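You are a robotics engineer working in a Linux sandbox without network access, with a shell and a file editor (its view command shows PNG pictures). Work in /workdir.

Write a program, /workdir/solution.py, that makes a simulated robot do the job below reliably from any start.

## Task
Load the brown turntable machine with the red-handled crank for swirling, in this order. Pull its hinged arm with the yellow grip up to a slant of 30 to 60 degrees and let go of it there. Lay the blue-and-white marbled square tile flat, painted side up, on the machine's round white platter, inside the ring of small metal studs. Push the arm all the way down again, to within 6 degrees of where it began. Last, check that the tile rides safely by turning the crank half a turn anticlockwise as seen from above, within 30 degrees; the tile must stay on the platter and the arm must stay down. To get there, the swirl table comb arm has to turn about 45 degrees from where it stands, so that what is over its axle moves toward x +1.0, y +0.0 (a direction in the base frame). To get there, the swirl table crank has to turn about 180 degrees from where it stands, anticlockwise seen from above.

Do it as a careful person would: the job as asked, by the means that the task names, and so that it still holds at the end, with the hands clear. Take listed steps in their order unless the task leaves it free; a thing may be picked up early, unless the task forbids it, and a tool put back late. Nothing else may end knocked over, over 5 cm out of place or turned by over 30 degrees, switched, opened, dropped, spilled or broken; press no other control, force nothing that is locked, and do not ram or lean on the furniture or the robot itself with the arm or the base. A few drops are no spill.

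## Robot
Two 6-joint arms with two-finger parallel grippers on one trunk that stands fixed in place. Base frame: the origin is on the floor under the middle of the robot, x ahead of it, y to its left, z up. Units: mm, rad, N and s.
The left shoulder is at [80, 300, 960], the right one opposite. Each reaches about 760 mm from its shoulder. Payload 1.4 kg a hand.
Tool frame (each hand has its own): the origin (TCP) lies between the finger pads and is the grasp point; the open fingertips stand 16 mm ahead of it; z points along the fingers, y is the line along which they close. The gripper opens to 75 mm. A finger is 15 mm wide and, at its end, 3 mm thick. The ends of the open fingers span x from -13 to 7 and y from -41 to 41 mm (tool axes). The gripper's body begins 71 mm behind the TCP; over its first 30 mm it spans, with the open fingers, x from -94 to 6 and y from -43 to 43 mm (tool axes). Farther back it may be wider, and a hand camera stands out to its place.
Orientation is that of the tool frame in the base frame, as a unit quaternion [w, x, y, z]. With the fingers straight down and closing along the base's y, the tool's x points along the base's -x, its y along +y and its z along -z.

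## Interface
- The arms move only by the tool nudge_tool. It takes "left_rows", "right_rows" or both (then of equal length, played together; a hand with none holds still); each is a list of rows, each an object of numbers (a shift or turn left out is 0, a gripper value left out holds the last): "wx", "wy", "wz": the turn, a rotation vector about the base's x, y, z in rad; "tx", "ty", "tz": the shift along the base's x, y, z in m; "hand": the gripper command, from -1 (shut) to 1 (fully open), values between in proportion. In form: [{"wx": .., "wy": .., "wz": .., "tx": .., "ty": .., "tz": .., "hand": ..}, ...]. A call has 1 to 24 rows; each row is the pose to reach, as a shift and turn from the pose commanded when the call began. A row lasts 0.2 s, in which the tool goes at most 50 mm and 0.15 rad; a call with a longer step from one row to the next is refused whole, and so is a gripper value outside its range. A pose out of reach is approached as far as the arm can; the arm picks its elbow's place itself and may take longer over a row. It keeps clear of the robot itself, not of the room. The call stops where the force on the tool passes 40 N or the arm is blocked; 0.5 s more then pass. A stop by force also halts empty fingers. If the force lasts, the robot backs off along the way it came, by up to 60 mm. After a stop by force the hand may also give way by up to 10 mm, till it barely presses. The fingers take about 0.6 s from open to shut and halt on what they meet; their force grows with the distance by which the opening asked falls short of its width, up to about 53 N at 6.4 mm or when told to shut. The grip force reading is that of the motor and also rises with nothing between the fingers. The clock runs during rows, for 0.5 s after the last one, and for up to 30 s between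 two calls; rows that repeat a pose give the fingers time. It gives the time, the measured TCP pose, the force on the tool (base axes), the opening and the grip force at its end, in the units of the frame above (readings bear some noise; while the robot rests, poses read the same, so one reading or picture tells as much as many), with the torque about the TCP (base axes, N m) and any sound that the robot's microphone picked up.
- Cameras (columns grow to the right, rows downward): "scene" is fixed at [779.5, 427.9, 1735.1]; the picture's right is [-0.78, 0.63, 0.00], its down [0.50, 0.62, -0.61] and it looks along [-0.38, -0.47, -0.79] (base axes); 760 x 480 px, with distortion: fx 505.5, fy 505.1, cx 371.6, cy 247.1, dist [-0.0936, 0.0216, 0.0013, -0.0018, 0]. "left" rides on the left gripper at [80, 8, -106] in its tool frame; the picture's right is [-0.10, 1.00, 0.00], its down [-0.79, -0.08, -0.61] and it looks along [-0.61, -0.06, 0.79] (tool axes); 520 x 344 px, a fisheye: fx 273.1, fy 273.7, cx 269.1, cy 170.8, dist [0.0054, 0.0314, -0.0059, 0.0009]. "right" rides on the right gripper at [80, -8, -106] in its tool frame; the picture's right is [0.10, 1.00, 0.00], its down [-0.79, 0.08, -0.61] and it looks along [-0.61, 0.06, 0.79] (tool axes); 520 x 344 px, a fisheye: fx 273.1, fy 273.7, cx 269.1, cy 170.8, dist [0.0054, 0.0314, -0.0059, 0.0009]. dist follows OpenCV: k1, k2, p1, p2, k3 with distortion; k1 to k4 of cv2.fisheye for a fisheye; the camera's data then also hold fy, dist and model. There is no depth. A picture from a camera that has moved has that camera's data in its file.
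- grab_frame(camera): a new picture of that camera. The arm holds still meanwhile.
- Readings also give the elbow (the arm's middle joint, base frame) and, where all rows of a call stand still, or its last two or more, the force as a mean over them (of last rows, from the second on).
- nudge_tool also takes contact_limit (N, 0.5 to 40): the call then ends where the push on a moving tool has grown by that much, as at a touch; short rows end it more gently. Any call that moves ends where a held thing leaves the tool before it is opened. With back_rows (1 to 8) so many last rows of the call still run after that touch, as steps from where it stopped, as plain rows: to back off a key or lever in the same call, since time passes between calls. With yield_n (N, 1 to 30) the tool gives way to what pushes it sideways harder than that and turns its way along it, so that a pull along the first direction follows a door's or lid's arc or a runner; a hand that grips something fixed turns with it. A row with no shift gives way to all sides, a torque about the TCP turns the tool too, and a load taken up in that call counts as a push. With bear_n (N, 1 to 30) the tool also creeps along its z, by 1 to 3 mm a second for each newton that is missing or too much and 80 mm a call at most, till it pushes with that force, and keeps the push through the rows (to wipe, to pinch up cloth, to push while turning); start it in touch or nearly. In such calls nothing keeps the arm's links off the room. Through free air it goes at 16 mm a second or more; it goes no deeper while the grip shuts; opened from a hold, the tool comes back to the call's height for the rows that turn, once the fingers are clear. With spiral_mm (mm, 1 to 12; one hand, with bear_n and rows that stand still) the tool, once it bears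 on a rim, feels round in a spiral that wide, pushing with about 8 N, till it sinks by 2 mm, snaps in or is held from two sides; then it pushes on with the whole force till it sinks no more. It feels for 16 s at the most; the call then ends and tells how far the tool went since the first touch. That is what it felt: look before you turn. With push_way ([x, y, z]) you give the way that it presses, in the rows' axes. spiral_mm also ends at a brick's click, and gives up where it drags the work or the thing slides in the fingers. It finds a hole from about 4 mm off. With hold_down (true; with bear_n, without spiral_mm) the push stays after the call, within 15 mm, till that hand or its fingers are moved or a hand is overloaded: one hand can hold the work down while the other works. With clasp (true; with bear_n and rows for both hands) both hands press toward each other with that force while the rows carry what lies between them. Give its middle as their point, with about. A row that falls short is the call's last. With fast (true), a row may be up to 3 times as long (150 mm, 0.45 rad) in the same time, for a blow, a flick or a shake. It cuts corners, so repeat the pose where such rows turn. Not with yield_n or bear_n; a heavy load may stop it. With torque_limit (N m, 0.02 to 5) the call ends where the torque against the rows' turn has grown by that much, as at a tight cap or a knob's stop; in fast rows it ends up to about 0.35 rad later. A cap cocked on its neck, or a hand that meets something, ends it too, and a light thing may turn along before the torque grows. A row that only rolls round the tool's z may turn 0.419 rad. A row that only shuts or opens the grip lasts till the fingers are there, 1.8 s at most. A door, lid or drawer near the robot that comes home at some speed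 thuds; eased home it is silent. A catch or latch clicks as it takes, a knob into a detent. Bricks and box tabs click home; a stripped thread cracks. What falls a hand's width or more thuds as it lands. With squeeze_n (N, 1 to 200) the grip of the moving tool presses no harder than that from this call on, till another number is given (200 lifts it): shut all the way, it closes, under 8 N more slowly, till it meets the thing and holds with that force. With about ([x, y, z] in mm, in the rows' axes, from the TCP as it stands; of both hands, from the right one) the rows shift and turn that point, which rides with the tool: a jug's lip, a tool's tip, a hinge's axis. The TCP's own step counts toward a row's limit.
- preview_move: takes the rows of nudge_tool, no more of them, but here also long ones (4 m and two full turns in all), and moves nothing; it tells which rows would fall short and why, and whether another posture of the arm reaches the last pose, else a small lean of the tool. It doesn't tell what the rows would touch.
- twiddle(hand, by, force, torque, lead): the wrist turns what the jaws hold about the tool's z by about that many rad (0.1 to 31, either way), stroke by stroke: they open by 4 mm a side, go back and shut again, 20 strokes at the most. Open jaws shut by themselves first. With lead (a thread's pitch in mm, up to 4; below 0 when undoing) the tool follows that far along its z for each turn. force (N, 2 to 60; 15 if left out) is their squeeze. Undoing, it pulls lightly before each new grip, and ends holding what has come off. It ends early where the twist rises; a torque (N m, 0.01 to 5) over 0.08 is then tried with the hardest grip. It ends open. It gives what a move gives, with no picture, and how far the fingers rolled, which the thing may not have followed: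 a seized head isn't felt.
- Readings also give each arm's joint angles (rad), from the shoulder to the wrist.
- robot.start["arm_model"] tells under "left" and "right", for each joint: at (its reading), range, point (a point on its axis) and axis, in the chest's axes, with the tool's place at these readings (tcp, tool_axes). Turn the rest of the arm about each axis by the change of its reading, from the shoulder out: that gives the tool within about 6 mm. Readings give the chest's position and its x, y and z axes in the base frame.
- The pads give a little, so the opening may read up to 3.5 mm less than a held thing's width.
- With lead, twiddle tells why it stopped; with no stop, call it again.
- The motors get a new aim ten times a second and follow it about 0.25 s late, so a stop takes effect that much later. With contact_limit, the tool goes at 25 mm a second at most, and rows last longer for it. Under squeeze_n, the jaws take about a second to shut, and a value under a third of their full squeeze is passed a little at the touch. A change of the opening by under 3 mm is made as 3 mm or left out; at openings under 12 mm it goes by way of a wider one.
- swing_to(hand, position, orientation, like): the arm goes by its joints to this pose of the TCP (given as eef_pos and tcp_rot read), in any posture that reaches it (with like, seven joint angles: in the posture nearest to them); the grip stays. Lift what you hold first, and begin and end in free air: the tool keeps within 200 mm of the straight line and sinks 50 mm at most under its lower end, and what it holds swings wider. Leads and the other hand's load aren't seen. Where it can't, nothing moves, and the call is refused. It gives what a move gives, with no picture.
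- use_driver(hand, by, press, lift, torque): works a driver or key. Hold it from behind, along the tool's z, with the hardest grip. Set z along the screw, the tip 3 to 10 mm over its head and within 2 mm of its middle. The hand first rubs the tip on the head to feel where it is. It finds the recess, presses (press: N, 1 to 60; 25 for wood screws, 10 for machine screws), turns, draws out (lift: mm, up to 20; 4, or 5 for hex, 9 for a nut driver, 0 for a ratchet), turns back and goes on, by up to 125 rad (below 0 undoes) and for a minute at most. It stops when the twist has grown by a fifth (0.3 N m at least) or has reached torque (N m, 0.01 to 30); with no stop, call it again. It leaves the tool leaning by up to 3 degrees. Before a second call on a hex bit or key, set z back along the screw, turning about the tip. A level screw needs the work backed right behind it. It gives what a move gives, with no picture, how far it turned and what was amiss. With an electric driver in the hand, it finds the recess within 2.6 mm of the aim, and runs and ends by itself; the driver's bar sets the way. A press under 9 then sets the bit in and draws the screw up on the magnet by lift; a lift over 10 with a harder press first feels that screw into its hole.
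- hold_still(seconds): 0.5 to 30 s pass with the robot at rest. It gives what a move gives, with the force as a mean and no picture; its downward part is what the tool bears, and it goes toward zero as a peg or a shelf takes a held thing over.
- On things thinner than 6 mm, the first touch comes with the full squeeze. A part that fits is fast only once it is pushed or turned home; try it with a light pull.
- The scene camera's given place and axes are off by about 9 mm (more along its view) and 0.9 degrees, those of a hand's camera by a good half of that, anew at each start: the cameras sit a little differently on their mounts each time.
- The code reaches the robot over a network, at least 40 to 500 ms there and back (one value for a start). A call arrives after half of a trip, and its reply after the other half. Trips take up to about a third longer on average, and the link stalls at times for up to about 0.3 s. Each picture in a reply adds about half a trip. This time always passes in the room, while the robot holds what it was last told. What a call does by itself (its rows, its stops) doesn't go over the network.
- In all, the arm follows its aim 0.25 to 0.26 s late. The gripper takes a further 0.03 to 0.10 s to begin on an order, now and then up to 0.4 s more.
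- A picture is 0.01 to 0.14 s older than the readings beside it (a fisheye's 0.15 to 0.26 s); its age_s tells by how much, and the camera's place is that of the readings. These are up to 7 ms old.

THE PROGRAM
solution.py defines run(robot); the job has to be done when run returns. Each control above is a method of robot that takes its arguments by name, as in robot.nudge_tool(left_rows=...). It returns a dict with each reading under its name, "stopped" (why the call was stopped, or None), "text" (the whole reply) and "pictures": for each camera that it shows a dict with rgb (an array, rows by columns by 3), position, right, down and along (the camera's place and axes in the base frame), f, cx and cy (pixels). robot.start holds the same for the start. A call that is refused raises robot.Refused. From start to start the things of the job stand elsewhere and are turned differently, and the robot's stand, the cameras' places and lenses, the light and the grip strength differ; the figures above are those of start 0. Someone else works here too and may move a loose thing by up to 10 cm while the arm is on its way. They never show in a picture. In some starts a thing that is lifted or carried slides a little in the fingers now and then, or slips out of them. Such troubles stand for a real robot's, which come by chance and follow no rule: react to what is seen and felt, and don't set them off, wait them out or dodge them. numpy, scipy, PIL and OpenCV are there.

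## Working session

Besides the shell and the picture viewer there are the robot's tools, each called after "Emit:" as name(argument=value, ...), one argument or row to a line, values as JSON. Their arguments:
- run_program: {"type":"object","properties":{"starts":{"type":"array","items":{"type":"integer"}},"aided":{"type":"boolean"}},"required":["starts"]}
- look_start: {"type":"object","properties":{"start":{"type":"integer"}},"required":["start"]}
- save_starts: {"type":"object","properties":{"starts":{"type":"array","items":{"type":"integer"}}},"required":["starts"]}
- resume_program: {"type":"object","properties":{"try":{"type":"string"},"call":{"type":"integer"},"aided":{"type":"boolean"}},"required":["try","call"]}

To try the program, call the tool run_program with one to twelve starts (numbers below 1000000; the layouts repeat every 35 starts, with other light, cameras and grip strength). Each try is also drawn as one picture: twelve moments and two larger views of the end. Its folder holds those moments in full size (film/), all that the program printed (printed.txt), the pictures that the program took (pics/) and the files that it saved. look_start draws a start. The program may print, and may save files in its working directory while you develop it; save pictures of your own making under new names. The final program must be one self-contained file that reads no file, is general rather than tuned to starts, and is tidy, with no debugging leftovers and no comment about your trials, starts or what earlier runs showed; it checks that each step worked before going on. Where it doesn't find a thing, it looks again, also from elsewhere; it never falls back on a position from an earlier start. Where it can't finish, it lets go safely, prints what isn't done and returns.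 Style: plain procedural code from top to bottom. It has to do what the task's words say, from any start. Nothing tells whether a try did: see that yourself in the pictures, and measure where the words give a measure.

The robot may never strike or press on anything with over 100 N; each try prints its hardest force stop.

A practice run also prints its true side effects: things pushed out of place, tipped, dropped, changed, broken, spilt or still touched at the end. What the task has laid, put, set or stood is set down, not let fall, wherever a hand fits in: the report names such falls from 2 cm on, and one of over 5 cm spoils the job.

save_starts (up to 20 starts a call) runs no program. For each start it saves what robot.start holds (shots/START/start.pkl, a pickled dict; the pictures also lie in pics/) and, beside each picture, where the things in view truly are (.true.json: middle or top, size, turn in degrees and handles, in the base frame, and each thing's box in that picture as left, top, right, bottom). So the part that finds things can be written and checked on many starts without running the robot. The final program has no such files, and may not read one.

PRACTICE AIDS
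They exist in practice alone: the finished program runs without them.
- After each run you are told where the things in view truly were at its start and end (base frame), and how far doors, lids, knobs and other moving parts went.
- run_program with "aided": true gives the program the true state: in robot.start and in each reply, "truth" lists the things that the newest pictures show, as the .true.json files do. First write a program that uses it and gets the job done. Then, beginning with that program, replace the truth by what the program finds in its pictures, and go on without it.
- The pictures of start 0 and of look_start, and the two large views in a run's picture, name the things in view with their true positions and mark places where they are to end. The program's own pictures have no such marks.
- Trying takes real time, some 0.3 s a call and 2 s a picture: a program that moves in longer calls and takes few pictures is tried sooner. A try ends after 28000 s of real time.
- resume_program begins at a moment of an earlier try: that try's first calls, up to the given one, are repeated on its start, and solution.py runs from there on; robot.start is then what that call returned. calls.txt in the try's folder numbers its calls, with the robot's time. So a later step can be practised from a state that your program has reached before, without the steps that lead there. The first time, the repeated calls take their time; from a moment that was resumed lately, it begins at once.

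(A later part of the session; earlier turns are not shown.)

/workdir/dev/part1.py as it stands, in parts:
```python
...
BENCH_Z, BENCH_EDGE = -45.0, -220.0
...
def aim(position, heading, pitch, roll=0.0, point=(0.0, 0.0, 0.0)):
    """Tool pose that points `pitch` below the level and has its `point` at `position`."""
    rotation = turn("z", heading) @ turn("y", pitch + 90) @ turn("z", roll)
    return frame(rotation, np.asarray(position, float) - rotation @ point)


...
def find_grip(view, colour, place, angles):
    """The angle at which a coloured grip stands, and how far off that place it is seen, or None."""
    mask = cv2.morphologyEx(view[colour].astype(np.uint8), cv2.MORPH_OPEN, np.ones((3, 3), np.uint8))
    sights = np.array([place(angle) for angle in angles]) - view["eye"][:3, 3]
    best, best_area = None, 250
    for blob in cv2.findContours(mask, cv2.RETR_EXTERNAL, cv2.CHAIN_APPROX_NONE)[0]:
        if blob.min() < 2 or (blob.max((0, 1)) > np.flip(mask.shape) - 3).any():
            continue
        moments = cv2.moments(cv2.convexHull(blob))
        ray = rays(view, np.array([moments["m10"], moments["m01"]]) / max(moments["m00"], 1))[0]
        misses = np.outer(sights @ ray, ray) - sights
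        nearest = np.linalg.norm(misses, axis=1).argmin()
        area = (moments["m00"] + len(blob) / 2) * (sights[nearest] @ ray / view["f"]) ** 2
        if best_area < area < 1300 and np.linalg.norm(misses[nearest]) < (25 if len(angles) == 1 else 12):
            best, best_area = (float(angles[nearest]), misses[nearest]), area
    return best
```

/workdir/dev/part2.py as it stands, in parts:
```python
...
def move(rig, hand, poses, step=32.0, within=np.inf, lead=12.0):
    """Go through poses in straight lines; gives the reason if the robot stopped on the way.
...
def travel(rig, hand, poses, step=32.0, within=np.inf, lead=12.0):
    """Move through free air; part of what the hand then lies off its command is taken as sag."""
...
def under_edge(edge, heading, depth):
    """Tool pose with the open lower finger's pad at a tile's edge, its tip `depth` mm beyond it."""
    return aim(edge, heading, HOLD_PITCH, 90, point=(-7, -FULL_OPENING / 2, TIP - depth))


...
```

```bash
cd /workdir/dev; cat part2.py
```

```text
# ---------------------------------------------------------------- moving

def reading(rig, hand):
    w, x, y, z = rig["now"][hand + "_tcp_rot"]
    return frame(Rotation.from_quat([x, y, z, w]).as_matrix(), rig["now"][hand + "_eef_pos"])


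def gap(rig, hand):
    return rig["now"][hand + "_finger_gap"]


def corrected(rig, hand, read):
    """A pose reading as the tool's true pose in the machine's frame."""
    pose, error = np.linalg.inv(rig["machine"]) @ read, rig[hand]["error"]
    return frame(error[:3, :3] @ pose[:3, :3], pose[:3, 3] + error[:3, 3])


def as_read(rig, hand, pose):
    """The inverse of `corrected`."""
    error = rig[hand]["error"]
    return rig["machine"] @ frame(error[:3, :3].T @ pose[:3, :3], pose[:3, 3] - error[:3, 3])


def where(rig, hand):
    return corrected(rig, hand, reading(rig, hand))


def heading_to(rig, hand, position):
    return bearing(position - carry(np.linalg.inv(rig["machine"]), SHOULDER[hand]))


def between(first, last, share):
    spin = Rotation.from_matrix(last[:3, :3] @ first[:3, :3].T).as_rotvec()
    return frame(Rotation.from_rotvec(spin * share).as_matrix() @ first[:3, :3],
                 first[:3, 3] + (last[:3, 3] - first[:3, 3]) * share)


def subdivided(first, poses, step):
    path = [first]
    for last in poses:
        first = path[-1]
        angle = Rotation.from_matrix(last[:3, :3] @ first[:3, :3].T).magnitude()
        count = int(np.ceil(max(distance(first, last) / step, angle / 0.11, 1)))
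        path += [between(first, last, (i + 1) / count) for i in range(count)]
    return path[1:]


def as_rows(rig, hand, path):
    """Poses in the machine's frame as shifts and turns from the hand's last command."""
    command, rows = rig[hand]["command"], []
    for pose in path:
        read = as_read(rig, hand, pose)
        spin = Rotation.from_matrix(read[:3, :3] @ command[:3, :3].T).as_rotvec()
        values = np.concatenate([(read[:3, 3] - command[:3, 3]) / 1000, spin])
        rows.append(dict(zip(("tx", "ty", "tz", "wx", "wy", "wz"), values.tolist())))
    return rows


def in_reach(rig, hand, poses):
    reply = rig["robot"].preview_move(**{hand + "_rows": as_rows(rig, hand, poses)})
    return "every row is in reach" in reply["text"]


def nudge(rig, hand, rows, **options):
    reply = rig["now"] = rig["robot"].nudge_tool(**{hand + "_rows": rows}, **options)
    if reply["stopped"] or "out of reach" in reply["text"]:
        rig[hand]["command"] = reading(rig, hand)
    return reply["stopped"]


def move(rig, hand, poses, step=32.0, within=np.inf, lead=12.0):
    """Go through poses in straight lines; gives the reason if the robot stopped on the way.

    The soft arm trails its command. To come `within` so many mm of the last pose, the command
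    is put beyond it, but by `lead` mm at most, so that the arm never winds up like a spring.
    """
    own, goal, beyond, pushes = rig[hand], poses[-1], np.zeros(3), 3
    while poses:
        path = subdivided(corrected(rig, hand, own["command"]), poses, step)
        rows, poses = as_rows(rig, hand, path[:24]), path[24:]
        own["command"] = as_read(rig, hand, path[len(rows) - 1])
        stopped = nudge(rig, hand, rows)
        if stopped:
            return stopped
        if not poses and pushes and distance(where(rig, hand), goal) > within:
            beyond += goal[:3, 3] - where(rig, hand)[:3, 3]
            beyond *= min(1, lead / np.linalg.norm(beyond))
            poses, pushes = [shifted(goal, beyond)], pushes - 1
    return None


def travel(rig, hand, poses, step=32.0, within=np.inf, lead=12.0):
    """Move through free air; part of what the hand then lies off its command is taken as sag."""
    stopped = move(rig, hand, poses, step, within, lead)
    if stopped:
        raise Trouble(f"the {hand} hand was stopped on its way ({stopped})")
    if distance(where(rig, hand), poses[-1]) > 40:
        raise Trouble(f"the {hand} hand cannot reach where it has to go")
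    rig[hand]["command"] = between(rig[hand]["command"], reading(rig, hand), 0.3)


def set_fingers(rig, hand, opening, squeeze=200):
    """Open or shut the fingers; gives the opening that they came to."""
    nudge(rig, hand, [{"hand": 2 * opening / FULL_OPENING - 1}] * 2, squeeze_n=squeeze)
    return gap(rig, hand)


def let_go(rig, hand):
    """Stop pushing, open the fingers and draw them back along themselves."""
    move(rig, hand, [where(rig, hand)])
    set_fingers(rig, hand, FULL_OPENING)
    pose = where(rig, hand)
    move(rig, hand, [shifted(pose, -70 * pose[:3, 2])], step=20)


# ---------------------------------------------------------------- looking

def take_view(rig, hand):
    """A picture from a hand at rest; those with open fingers also calibrate the camera's mount."""
    rig["now"] = rig["robot"].hold_still(seconds=0.5)
    picture = rig["robot"].grab_frame(camera=hand)["pictures"][hand]
    view, own = make_view(picture), rig[hand]
    if gap(rig, hand) > FULL_OPENING - 2 and len(own["shots"]) < 6:
        own["shots"].append(picture["rgb"].max(2))
        light = np.minimum(np.max(own["shots"], axis=0) / 130, 1)
        tool, _, share = fit_outline(view, light, finger_outline, np.linalg.inv(own["given mount"]),
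                                     own["given mount"][:3, 3], [0.005] * 3 + [4] * 3, (20, 14, 8, 5, 3, 3))
        if share > 0.5:
            own["mount"] = np.linalg.inv(tool)
    view["read"] = camera_pose(picture) @ np.linalg.inv(own["given mount"])
    view["eye"] = corrected(rig, hand, view["read"]) @ own["mount"]
    view["clear"] = clear_of_fingers(view, own["mount"], gap(rig, hand))
    return view


def look(rig, hand):
    """Take a view and, where it shows enough of the machine, correct the hand's pose by it."""
    view, own = take_view(rig, hand), rig[hand]
    expected, tool = np.linalg.inv(view["eye"]), corrected(rig, hand, view["read"])[:3, 3]
    steps = np.arange(-14, 15, 2)
    turns = turn("xyz", [(a, b, c) for a in steps for b in steps for c in steps[4:-4]])
    searched = best_machine_pose(view, np.array([frame(t, np.zeros(3)) for t in turns]) @ expected)
    fits = [(expected, [0.015] * 3 + [4] * 3, (14, 10, 6, 4, 3), 35),
            (searched, [0.08] * 3 + [30] * 3, (24, 18, 14, 10, 6, 4, 3), 75)]
    best = 0
    for guess, spread, reaches, enough in fits if own["located"] else fits[1:]:
        pose, agree, share = fit_outline(view, view["brown"], machine_outline, guess, tool, spread, reaches)
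        if agree >= max(enough, best + 5) and share > 0.4:
            view["eye"], best = np.linalg.inv(pose), agree
    view["fitted"] = best > 0
    if view["fitted"]:
        true = view["eye"] @ np.linalg.inv(own["mount"])
        read = np.linalg.inv(rig["machine"]) @ view["read"]
        own["error"] = frame(true[:3, :3] @ read[:3, :3].T, true[:3, 3] - read[:3, 3])
        own["located"] = True
    return view


def survey(rig, hand, find):
    """Look from one lookout after another, then with the scene camera, till `find` has a result."""
    for lookout in LOOKOUTS[hand]:
        travel(rig, hand, [aim(*lookout)])
        view = look(rig, hand)
        result = find(view) if view["fitted"] else None
        if result is not None:
            return result
    view = make_view(rig["robot"].grab_frame(camera="scene")["pictures"]["scene"])
    return find(view) if rig[hand]["located"] and find_machine(view) is not None else None


def close_in(rig, hand, colour, place, angle):
    """Correct the hand's position by where it sees the grip that it is about to take."""
    seen = find_grip(take_view(rig, hand), colour, place, [angle])
    if seen is not None:
        rig[hand]["error"][:3, 3] -= seen[1]


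def locate_machine(rig):
    """Find the machine with the scene camera, else with a raised hand's; gives the view that shows it."""
    view = make_view(rig["robot"].start["pictures"]["scene"])
    machine = find_machine(view)
    for camera in ("scene", "left", "scene", "right", "scene"):
        if machine is not None:
            break
        if camera != "scene":
            x, y, _ = where(rig, camera)[:3, 3]
            above = (x, y, SHOULDER[camera][2] + 130)
            travel(rig, camera, [aim(above, 0, 70), aim(above, -np.sign(y) * 30, 60)], step=20)
        view = make_view(rig["robot"].grab_frame(camera=camera)["pictures"][camera])
        machine = find_machine(view)
    if machine is None:
        raise Trouble("the swirl table is not in sight")
    rig["machine"] = machine
    return view


def raise_hand(rig, hand):
    """Bring a hand from where it starts, in front of the bench, up to where it can go over it."""
    x, y, z = where(rig, hand)[:3, 3]
    x = min(x - 10, BENCH_EDGE - 50)
    travel(rig, hand, [aim((x, y, np.clip(z, 90, 115)), 0, 82)])
    take_view(rig, hand)
    travel(rig, hand, [aim((x, np.clip(y, -200, 170), 125), 0, 70)])
    take_view(rig, hand)


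# ---------------------------------------------------------------- the comb arm

def comb_angle(rig):
    seen = survey(rig, "left", lambda view: find_grip(view, "yellow", comb_grip, np.arange(-4, 96, 0.5)))
    if seen is None:
        raise Trouble("the comb arm's yellow grip is not in sight")
    return seen[0]


def swing_comb(rig, start, goal):
    """Take the yellow grip lightly, so that it pivots between the pads, swing the arm and let go."""
    heading = 0.4 * heading_to(rig, "left", comb_grip(0))

    def hold(angle, back=0.0):
        axis = turn("y", angle) @ UP
        ahead = aim(np.zeros(3), heading, np.interp(angle, [0, 45], [27, 7]))[:3, 2]
        closing = unit(np.cross(axis, ahead))
        return frame(np.column_stack([np.cross(closing, ahead), closing, ahead]),
                     comb_grip(angle) + 3 * axis - back * ahead)

    travel(rig, "left", [hold(start, 55)])
    close_in(rig, "left", "yellow", comb_grip, start)
    stopped = move(rig, "left", [hold(start)], step=15, within=3.5)
    if not stopped and 12 < set_fingers(rig, "left", 0, squeeze=15) < 32:
        move(rig, "left", [hold(angle) for angle in np.linspace(start, goal, 21)[1:]], within=6, lead=22)
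    let_go(rig, "left")


def set_comb(rig, goal, lowest, highest):
    """Swing the arm toward `goal` till it is seen to stand between the two angles."""
    angle = comb_angle(rig)
    for _ in range(4):
        if lowest <= angle <= highest:
            return
        swing_comb(rig, angle, goal)
        angle = comb_angle(rig)
    if not lowest <= angle <= highest:
        raise Trouble(f"the comb arm stays at {angle:.0f} degrees")


# ---------------------------------------------------------------- the tile

def off_middle(tile):
    return np.hypot(*tile[:2, 3])


def on_platter(tile):
    return off_middle(tile) < PLATTER_RADIUS + 14


def inside_studs(tile):
    corners = carry(tile, [(x * TILE_SIDE / 2, y * TILE_SIDE / 2, 0) for x in (-1, 1) for y in (-1, 1)])
    return np.hypot(corners[:, 0], corners[:, 1]).max() < STUD_RING - 8


def overhang(tile):
    return BENCH_EDGE - carry(tile, (-TILE_SIDE / 2, 0, 0))[0]


def overhang_wanted(tile):
    """The overhang that lets a finger under the tile; less where one side leans up on the case."""
    return np.interp(tile[2, 3] - BENCH_Z, [10, 14, 30], [30, 18, 5])


def holds_tile(rig):
    """Whether the tile is between the left fingers; a grip that has gone slack is first shut again."""
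    for _ in range(3):
        if 2.5 < gap(rig, "left") < 25 and rig["now"]["left_grasp_force"] < 20:
            set_fingers(rig, "left", 0)
    return 2.5 < gap(rig, "left") < 11


def search_tile(rig, expected):
    """Look for the tile, beginning where it is expected, till it is seen from close by."""
    def nearest(spots):
        return min(spots, key=lambda spot: np.linalg.norm(np.subtract(spot, expected)))

    tile, unseen = None, dict(TILE_VIEWS)
    while unseen and (tile is None or nearest(TILE_VIEWS) in unseen):
        travel(rig, "left", [aim(*unseen.pop(nearest(unseen)))])
        view = look(rig, "left")
        found = find_tile(view) if view["fitted"] else None
        if found is not None:
            tile, expected = found, found[:2, 3]
    tile = survey(rig, "left", find_tile) if tile is None else tile
    if tile is None:
        raise Trouble("the tile is not in sight")
    return tile


def push_tile(rig, tile, axis, goal):
    """With the fingertips at its edge, slide the tile along x or y till its middle is at `goal`."""
    length = abs(goal - tile[axis, 3])
    way, slant = np.sign(goal - tile[axis, 3]) * np.eye(3)[axis], abs(tile[:2, 0])
    edge = carry(tile, -TILE_SIDE / 2 * way - TILE_THICK / 2 * UP)
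    spots = tile[:3, 3] + np.outer(np.linspace(-TILE_SIDE / 2 * slant.sum() - 23,
                                               length - TILE_SIDE / 2 / slant.max() - 5.5, 5), way)
    spots[:, 1] = np.clip(spots[:, 1], CASE_HIGH[1] + 26 if axis == 0 else -np.inf, GAP_MIDDLE - 2)
    spots[:, 2] = [max(ground(*(spot + reach * way)[:2]) + 4 for reach in (-12, 0, 12)) for spot in spots]
    spots[:, 2] = np.maximum(spots[:, 2], edge[2] - 4)

    def tips(spot, pitch):
        return aim(spot - (7.5, 0, 0), 0, pitch, point=(6, 0, TIP))

    pitch = next((pitch for pitch in (76, 68, 60)
                  if in_reach(rig, "left", [tips(spots[0] + (20, 0, z), pitch) for z in (50, 0)])), 52)
    set_fingers(rig, "left", 28 if axis == 0 else 0)
    move(rig, "left", [tips(spots[0] + 55 * UP, pitch), tips(spots[0] + 14 * UP, pitch)], step=20, within=4)
    for spot, last, within in zip(spots, [spots[0] + 14 * UP, *spots], (2, 20, 20, 20, 3)):
        if distance(where(rig, "left"), tips(last, pitch)) > 20:
            break
        move(rig, "left", [tips(spot, pitch)], step=5, within=within, lead=6 if within == 2 else 12)
    pose = shifted(where(rig, "left"), 2 * UP - 12 * way)
    travel(rig, "left", [pose, shifted(pose, 65 * UP)], step=10)
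    set_fingers(rig, "left", FULL_OPENING)


def drag_tile(rig, tile):
    """Press the shut fingertips lightly on the tile and draw it toward the platter's middle."""
    heading = 0.5 * heading_to(rig, "left", np.zeros(3))
    stroke = -tile[:3, 3] * (1, 1, 0) * min(2.2, 70 / off_middle(tile))
    first = carry(tile, TILE_THICK / 2 * UP - stroke @ tile[:3, :3] * (0.4, 0.4, 0))

    def tips(shift):
        return aim(first + shift, heading, HOLD_PITCH, 90, (0, 0, TIP))

    set_fingers(rig, "left", 0)
    travel(rig, "left", [tips((-30, 0, 70)), tips(18 * UP)], step=20, within=4)
    move(rig, "left", [tips(-20 * UP), tips(stroke - 20 * UP)], step=5)
    pose = where(rig, "left")
    travel(rig, "left", [pose, shifted(pose, (-30, 0, 70))], step=12)
    set_fingers(rig, "left", FULL_OPENING)


def under_edge(edge, heading, depth):
    """Tool pose with the open lower finger's pad at a tile's edge, its tip `depth` mm beyond it."""
    return aim(edge, heading, HOLD_PITCH, 90, point=(-7, -FULL_OPENING / 2, TIP - depth))


def lift_tile(rig, tile):
    """Hook the lower finger under the overhanging edge, tip the tile up and shut the fingers."""
    y = tile[1, 3]
    travel(rig, "left", [aim((BENCH_EDGE + 5, y - 30, 90), 0, 55), aim((BENCH_EDGE - 10, y - 20, 80), 0, 45, 90),
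                         aim((BENCH_EDGE - 30, y, 30), 0, 45, 90)])
    tile = find_tile(look(rig, "left"))
    if tile is None or overhang(tile) < overhang_wanted(tile) - 11:
        return False
    depth = np.clip((overhang(tile) - 5) / np.cos(np.radians(HOLD_PITCH)), 20, 34)
    heading = bearing(tile[:3, 0])
    ahead = turn("z", heading)[:, 0]
    near, far = carry(tile, [(-TILE_SIDE / 2, 0, -TILE_THICK / 2), (TILE_SIDE / 2, 0, -TILE_THICK / 2)])
    below = under_edge(near - 9 * UP, heading, depth)
    travel(rig, "left", [shifted(below, 40 * UP - 38 * ahead), shifted(below, -38 * ahead)], step=20)
    arc = [far + TILE_SIDE * (np.sin(a) * UP - np.cos(a) * ahead) for a in np.radians(np.linspace(0, 29, 10))]
    if not move(rig, "left", [below], step=8, within=2.5, lead=6):
        move(rig, "left", [under_edge(edge, heading, deeper) for edge, deeper in zip(arc, np.linspace(depth, 34, 10))
                           if edge[2] > near[2] - 6], step=6)
        set_fingers(rig, "left", 0)
    return holds_tile(rig)


def carry_tile(rig):
    """Carry the tile to the platter's middle, low and away from the bench's edge; tells if it got there."""
    heading = 0.5 * heading_to(rig, "left", np.zeros(3))
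    held = where(rig, "left")
    x, y, z = carry(held, HELD_EDGE)
    beside = aim((-75, 160, CARRY_HEIGHT), heading / 2, HOLD_PITCH, 90, HELD_EDGE)
    end = aim(turn("z", heading) @ (43, 0, CARRY_HEIGHT), heading, HOLD_PITCH, 90, HELD_EDGE)
    move(rig, "left", [shifted(held, (-90 - x, 0, max(-z, 30)))], step=15, within=5)
    if holds_tile(rig):
        move(rig, "left", [beside, end], step=20, within=5)
    return holds_tile(rig) and distance(where(rig, "left"), end) < 25


def set_tile_down(rig):
    """Rest the held tile's far edge, lower its near edge on the opened finger and draw that out."""
    held = where(rig, "left")
    edge, heading = carry(held, HELD_EDGE), bearing(held[:3, 2])
    ahead, drop = turn("z", heading)[:, 0], (ground(*edge[:2]) - edge[2]) * UP
    move(rig, "left", [shifted(held, drop)], step=4, within=4, lead=6)
    if not holds_tile(rig):
        return
    set_fingers(rig, "left", FULL_OPENING)
    near = edge + drop - (TILE_SIDE - 2) * ahead + (HOLD_DEPTH * np.sin(np.radians(HOLD_PITCH)) + 4) * UP
    rest = under_edge(near, heading, HOLD_DEPTH)
    move(rig, "left", [rest, shifted(rest, 3 * UP - 35 * ahead)], step=4)


def load_tile(rig):
    """Look at the tile, take the step that its place calls for, and look again till it lies right."""
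    tile = search_tile(rig, (BENCH_EDGE, GAP_MIDDLE))
    for _ in range(14):
        laid, wanted = on_platter(tile), overhang_wanted(tile)
        if off_middle(tile) < 22:
            return
        if laid:
            drag_tile(rig, tile)
        elif overhang(tile) > wanted - 7:
            laid = lift_tile(rig, tile) and carry_tile(rig)
            if holds_tile(rig):
                set_tile_down(rig)
            pose = where(rig, "left")
            travel(rig, "left", [shifted(pose, (-15, 0, max(95 - pose[2, 3], 10)))], step=15)
            set_fingers(rig, "left", FULL_OPENING)
        elif tile[1, 3] < CASE_HIGH[1] + 12:
            push_tile(rig, tile, 1, GAP_MIDDLE + 3)
        else:
            push_tile(rig, tile, 0, BENCH_EDGE + TILE_SIDE / 2 - wanted)
        tile = search_tile(rig, (0, 0) if laid else tile[:2, 3])
    if not inside_studs(tile):
        raise Trouble("the tile does not lie inside the ring of studs")


# ---------------------------------------------------------------- the crank

def find_crank(view):
    return find_grip(view, "red", crank_grip, np.arange(-100, 260))


def crank_angle(rig):
    seen = survey(rig, "right", find_crank)
    if seen is None:
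        raise Trouble("the crank's red handle is not in sight")
    return seen[0]


def turn_crank(rig, start, goal):
    """One stroke, in which the hand turns with the handle so that it stays fast between the pads."""
    heading = heading_to(rig, "right", CRANK_AXLE) - (start + goal) / 2

    def hold(angle, back=0.0):
        return aim(crank_grip(angle) + 5 * UP, heading + angle, 50, point=(-7, 0, back))

    travel(rig, "right", [shifted(hold(start, 55), 15 * UP)])
    close_in(rig, "right", "red", crank_grip, start)
    stopped = move(rig, "right", [hold(start)], step=15, within=3.5)
    if not stopped and 12 < set_fingers(rig, "right", 0, squeeze=30) < 32:
        move(rig, "right", [hold(angle) for angle in np.linspace(start, goal, 13)[1:]], within=6, lead=22)
    let_go(rig, "right")


def half_turn(rig, first_seen):
    """Turn the crank half a turn anticlockwise, in strokes that the wrist can follow.

    If loading the tile has turned the platter and the crank with it, that is partly made up for.
    """
    angle = crank_angle(rig)
    goal = 180 + (angle if first_seen is None else np.clip(angle, first_seen[0] - 15, first_seen[0] + 15))
    for _ in range(8):
        if goal - angle < 12:
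            break
        turn_crank(rig, angle, angle + (goal - angle) / np.ceil((goal - angle) / 70))
        angle = crank_angle(rig)
    if abs(goal - angle) > 25:
        raise Trouble(f"the crank stays {abs(goal - angle):.0f} degrees from the half turn")


# ---------------------------------------------------------------- the job

def set_up(robot):
    rig = {"robot": robot, "now": robot.start, "machine": np.eye(4)}
    for hand in ("left", "right"):
        picture = robot.start["pictures"][hand]
        mount = np.linalg.inv(reading(rig, hand)) @ camera_pose(picture)
        rig[hand] = {"command": reading(rig, hand), "error": np.eye(4), "located": False,
                     "given mount": mount, "mount": mount, "shots": [picture["rgb"].max(2)]}
    return rig


def stand_back(rig):
    """Put down whatever is held and take the hands that were at work away from the machine."""
    if holds_tile(rig):
        set_tile_down(rig)
    for hand in ("left", "right"):
        if rig[hand]["located"]:
            let_go(rig, hand)


def run(robot):
    rig = set_up(robot)
    to_do = ["raising the arm", "laying the tile", "lowering the arm", "turning the crank", "the last check"]
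    try:
        crank = find_crank(locate_machine(rig))
        raise_hand(rig, "left")
        set_comb(rig, 45, 36, 55)
        to_do.pop(0)

        load_tile(rig)
        to_do.pop(0)

        set_comb(rig, -2, -4, 2.5)
        to_do.pop(0)

        raise_hand(rig, "right")
        half_turn(rig, crank)
        to_do.pop(0)

        if not inside_studs(search_tile(rig, (0, 0))):
            raise Trouble("the tile has not stayed inside the ring of studs")
        if comb_angle(rig) > 5:
            raise Trouble("the comb arm has not stayed down")
        print("Done: the tile is on the platter, the arm is down and the crank has made half a turn.")
    except (Trouble, robot.Refused) as trouble:
        print(f"Stopped, as {trouble}. Not done: {', '.join(to_do)}.")
        stand_back(rig)
```

```bash
cd /workdir/dev; cat part1.py part2.py > /tmp/all.py; awk 'length>112 {print FILENAME": "FNR": "length}' part1.py part2.py; python -m pyflakes /tmp/all.py 2>&1 | head; cat build.sh; cat wrap.py | head -80
```

```text
part2.py: 351: 113
part2.py: 364: 117
python3.13: No module named pyflakes
cd /workdir/dev; cat part1.py part2.py wrap.py > ../solution.py; python3 -c "import ast;ast.parse(open('/workdir/solution.py').read())"


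# ---- development wrapper
np.set_printoptions(precision=1, suppress=True, linewidth=200)
_LOG = []
def note(rig, *a):
    _LOG.append("   # " + " ".join(str(x) for x in a).replace("\n", " "))
class _Spy:
    def __init__(s, r):
        s.r = r; s.start = r.start; s.Refused = r.Refused; s.n = 0; s.rig = None; s.rec = []
    def __getattr__(s, name):
        def call(**k):
            import inspect
            out = getattr(s.r, name)(**k); s.n += 1
            who = "/".join(f.function for f in inspect.stack(0)[1:7] if f.function not in ("nudge", "move", "run", "_run", "<lambda>", "<module>"))[:24]
            if name == "nudge_tool":
                h = "left" if "left_rows" in k else "right"; rows = k[h + "_rows"]; l = rows[-1]
                s.rig["now"] = out
                p = where(s.rig, h); far = [a for a in out if "reach" in a]
                _LOG.append("%3d %5.1f %s %-24s n%2d lead%s -> %s F%s gap %.1f %.0fN %s %s" % (s.n, out["clock"], h[0], who, len(rows), s.rig[h]["command"][:3, 3] - out[h + "_eef_pos"], p[:3, 3], np.array(out[h + "_force"]), out[h + "_finger_gap"], out[h + "_grasp_force"], out["stopped"] or "", out[far[0]] if far else ""))
            elif name == "grab_frame":
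                t = {x["name"]: x for x in out.get("truth") or []}
                if t and "swirl table platter top" in t: s.P = np.array(t["swirl table platter top"]["top"])
                tl = t.get("ceramic tile")
                _LOG.append("%3d pic %s %s" % (s.n, k["camera"], "" if not t else "TRUE tile %s comb %s crank %s" % (tl and (np.array(tl["centre"]) - s.P, tl["yaw"], tl["tilt"]), t.get("swirl table comb arm", {}).get("now"), t.get("swirl table crank", {}).get("now"))))
            return out
        return call
_run, _set_up, _look, _find_tile, _find_grip, _move, _locate = run, set_up, look, find_tile, find_grip, move, locate_machine
def set_up(robot):
    rig = _set_up(robot); robot.rig = rig; return rig
def locate_machine(rig):
    v = _locate(rig); note(rig, "machine", rig["machine"][:3, 3]); return v
def look(rig, hand):
    global fit_outline
    f = fit_outline; got = []
    def spy(*a):
        r = f(*a)
        if a[2] is machine_outline: got.append("%d/%.2f" % r[1:])
        return r
    fit_outline = spy
    try: v = _look(rig, hand)
    finally: fit_outline = f
    own = rig[hand]
    note(rig, "look", hand, v["fitted"], *got, "rot", np.degrees(Rotation.from_matrix(own["error"][:3, :3]).as_rotvec()), "pos", own["error"][:3, 3], "mount", own["mount"][:3, 3]); return v
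def find_tile(view):
    t = _find_tile(view); note(None, "tile", None if t is None else (t[:3, 3], Rotation.from_matrix(t[:3, :3]).as_euler("xyz", degrees=True))); return t
def find_grip(view, colour, place, angles):
    g = _find_grip(view, colour, place, angles); note(None, "close_in" if len(angles) == 1 else colour, g); return g
def move(rig, hand, poses, *a, **k):
    import inspect
    who = inspect.stack(0)[1].function
    r = _hook(rig, who, poses)
    if r: return r
    r = _move(rig, hand, poses, *a, **k)
    if rig["robot"].start.get("truth") and who in ("lift_tile", "carry_tile", "set_tile_down"): rig["robot"].grab_frame(camera="left")
    return r
def _hook(rig, who, poses): pass
def run(robot):
    spy = _Spy(robot)
    try:
        _run(spy)
    except Exception as e:
        import traceback
        _LOG.append(traceback.format_exc()); print("EXC", repr(e))
    finally:
        open("log.txt", "w").write("\n".join(_LOG) + "\n")
```

```bash
cd /workdir/dev; python3 - <<'E'
p=open('part1.py').read()
old='''        if blob.min() < 2 or (blob.max((0, 1)) > np.flip(mask.shape) - 3).any():
            continue
'''
new='''        cut_by_border = blob.min() < 2 or (blob.max((0, 1)) > np.flip(mask.shape) - 3).any()
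        if cut_by_border:
            continue
'''
assert old in p; p=p.replace(old,new)
old='''(25 if len(angles) == 1 else 12)'''
assert old in p; p=p.replace(old,'(30 if len(angles) == 1 else 12)')
open('part1.py','w').write(p)
p=open('part2.py').read()
old='''    travel(rig, "left", [aim((BENCH_EDGE + 5, y - 30, 90), 0, 55), aim((BENCH_EDGE - 10, y - 20, 80), 0, 45, 90),
                         aim((BENCH_EDGE - 30, y, 30), 0, 45, 90)])
'''
new='''    travel(rig, "left", [aim((BENCH_EDGE + 5, y - 30, 90), 0, 55),
                         aim((BENCH_EDGE - 10, y - 20, 80), 0, 45, 90),
                         aim((BENCH_EDGE - 30, y, 30), 0, 45, 90)])
'''
assert old in p; p=p.replace(old,new)
old='''    if not move(rig, "left", [below], step=8, within=2.5, lead=6):
        move(rig, "left", [under_edge(edge, heading, deeper) for edge, deeper in zip(arc, np.linspace(depth, 34, 10))
                           if edge[2] > near[2] - 6], step=6)
'''
new='''    tipping = [under_edge(edge, heading, deeper) for edge, deeper in zip(arc, np.linspace(depth, 34, 10))
               if edge[2] > near[2] - 6]
    if not move(rig, "left", [below], step=8, within=2.5, lead=6):
        move(rig, "left", tipping, step=6)
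'''
assert old in p; p=p.replace(old,new)
open('part2.py','w').write(p)
E
cat part1.py part2.py > ../solution.py; cd ..; python3 -c "import solution"; awk 'length>110 {print FNR": "length}' solution.py; rm -rf __pycache__; ls
```

```text
dev
pics
runs
shots
solution.py
start0
```

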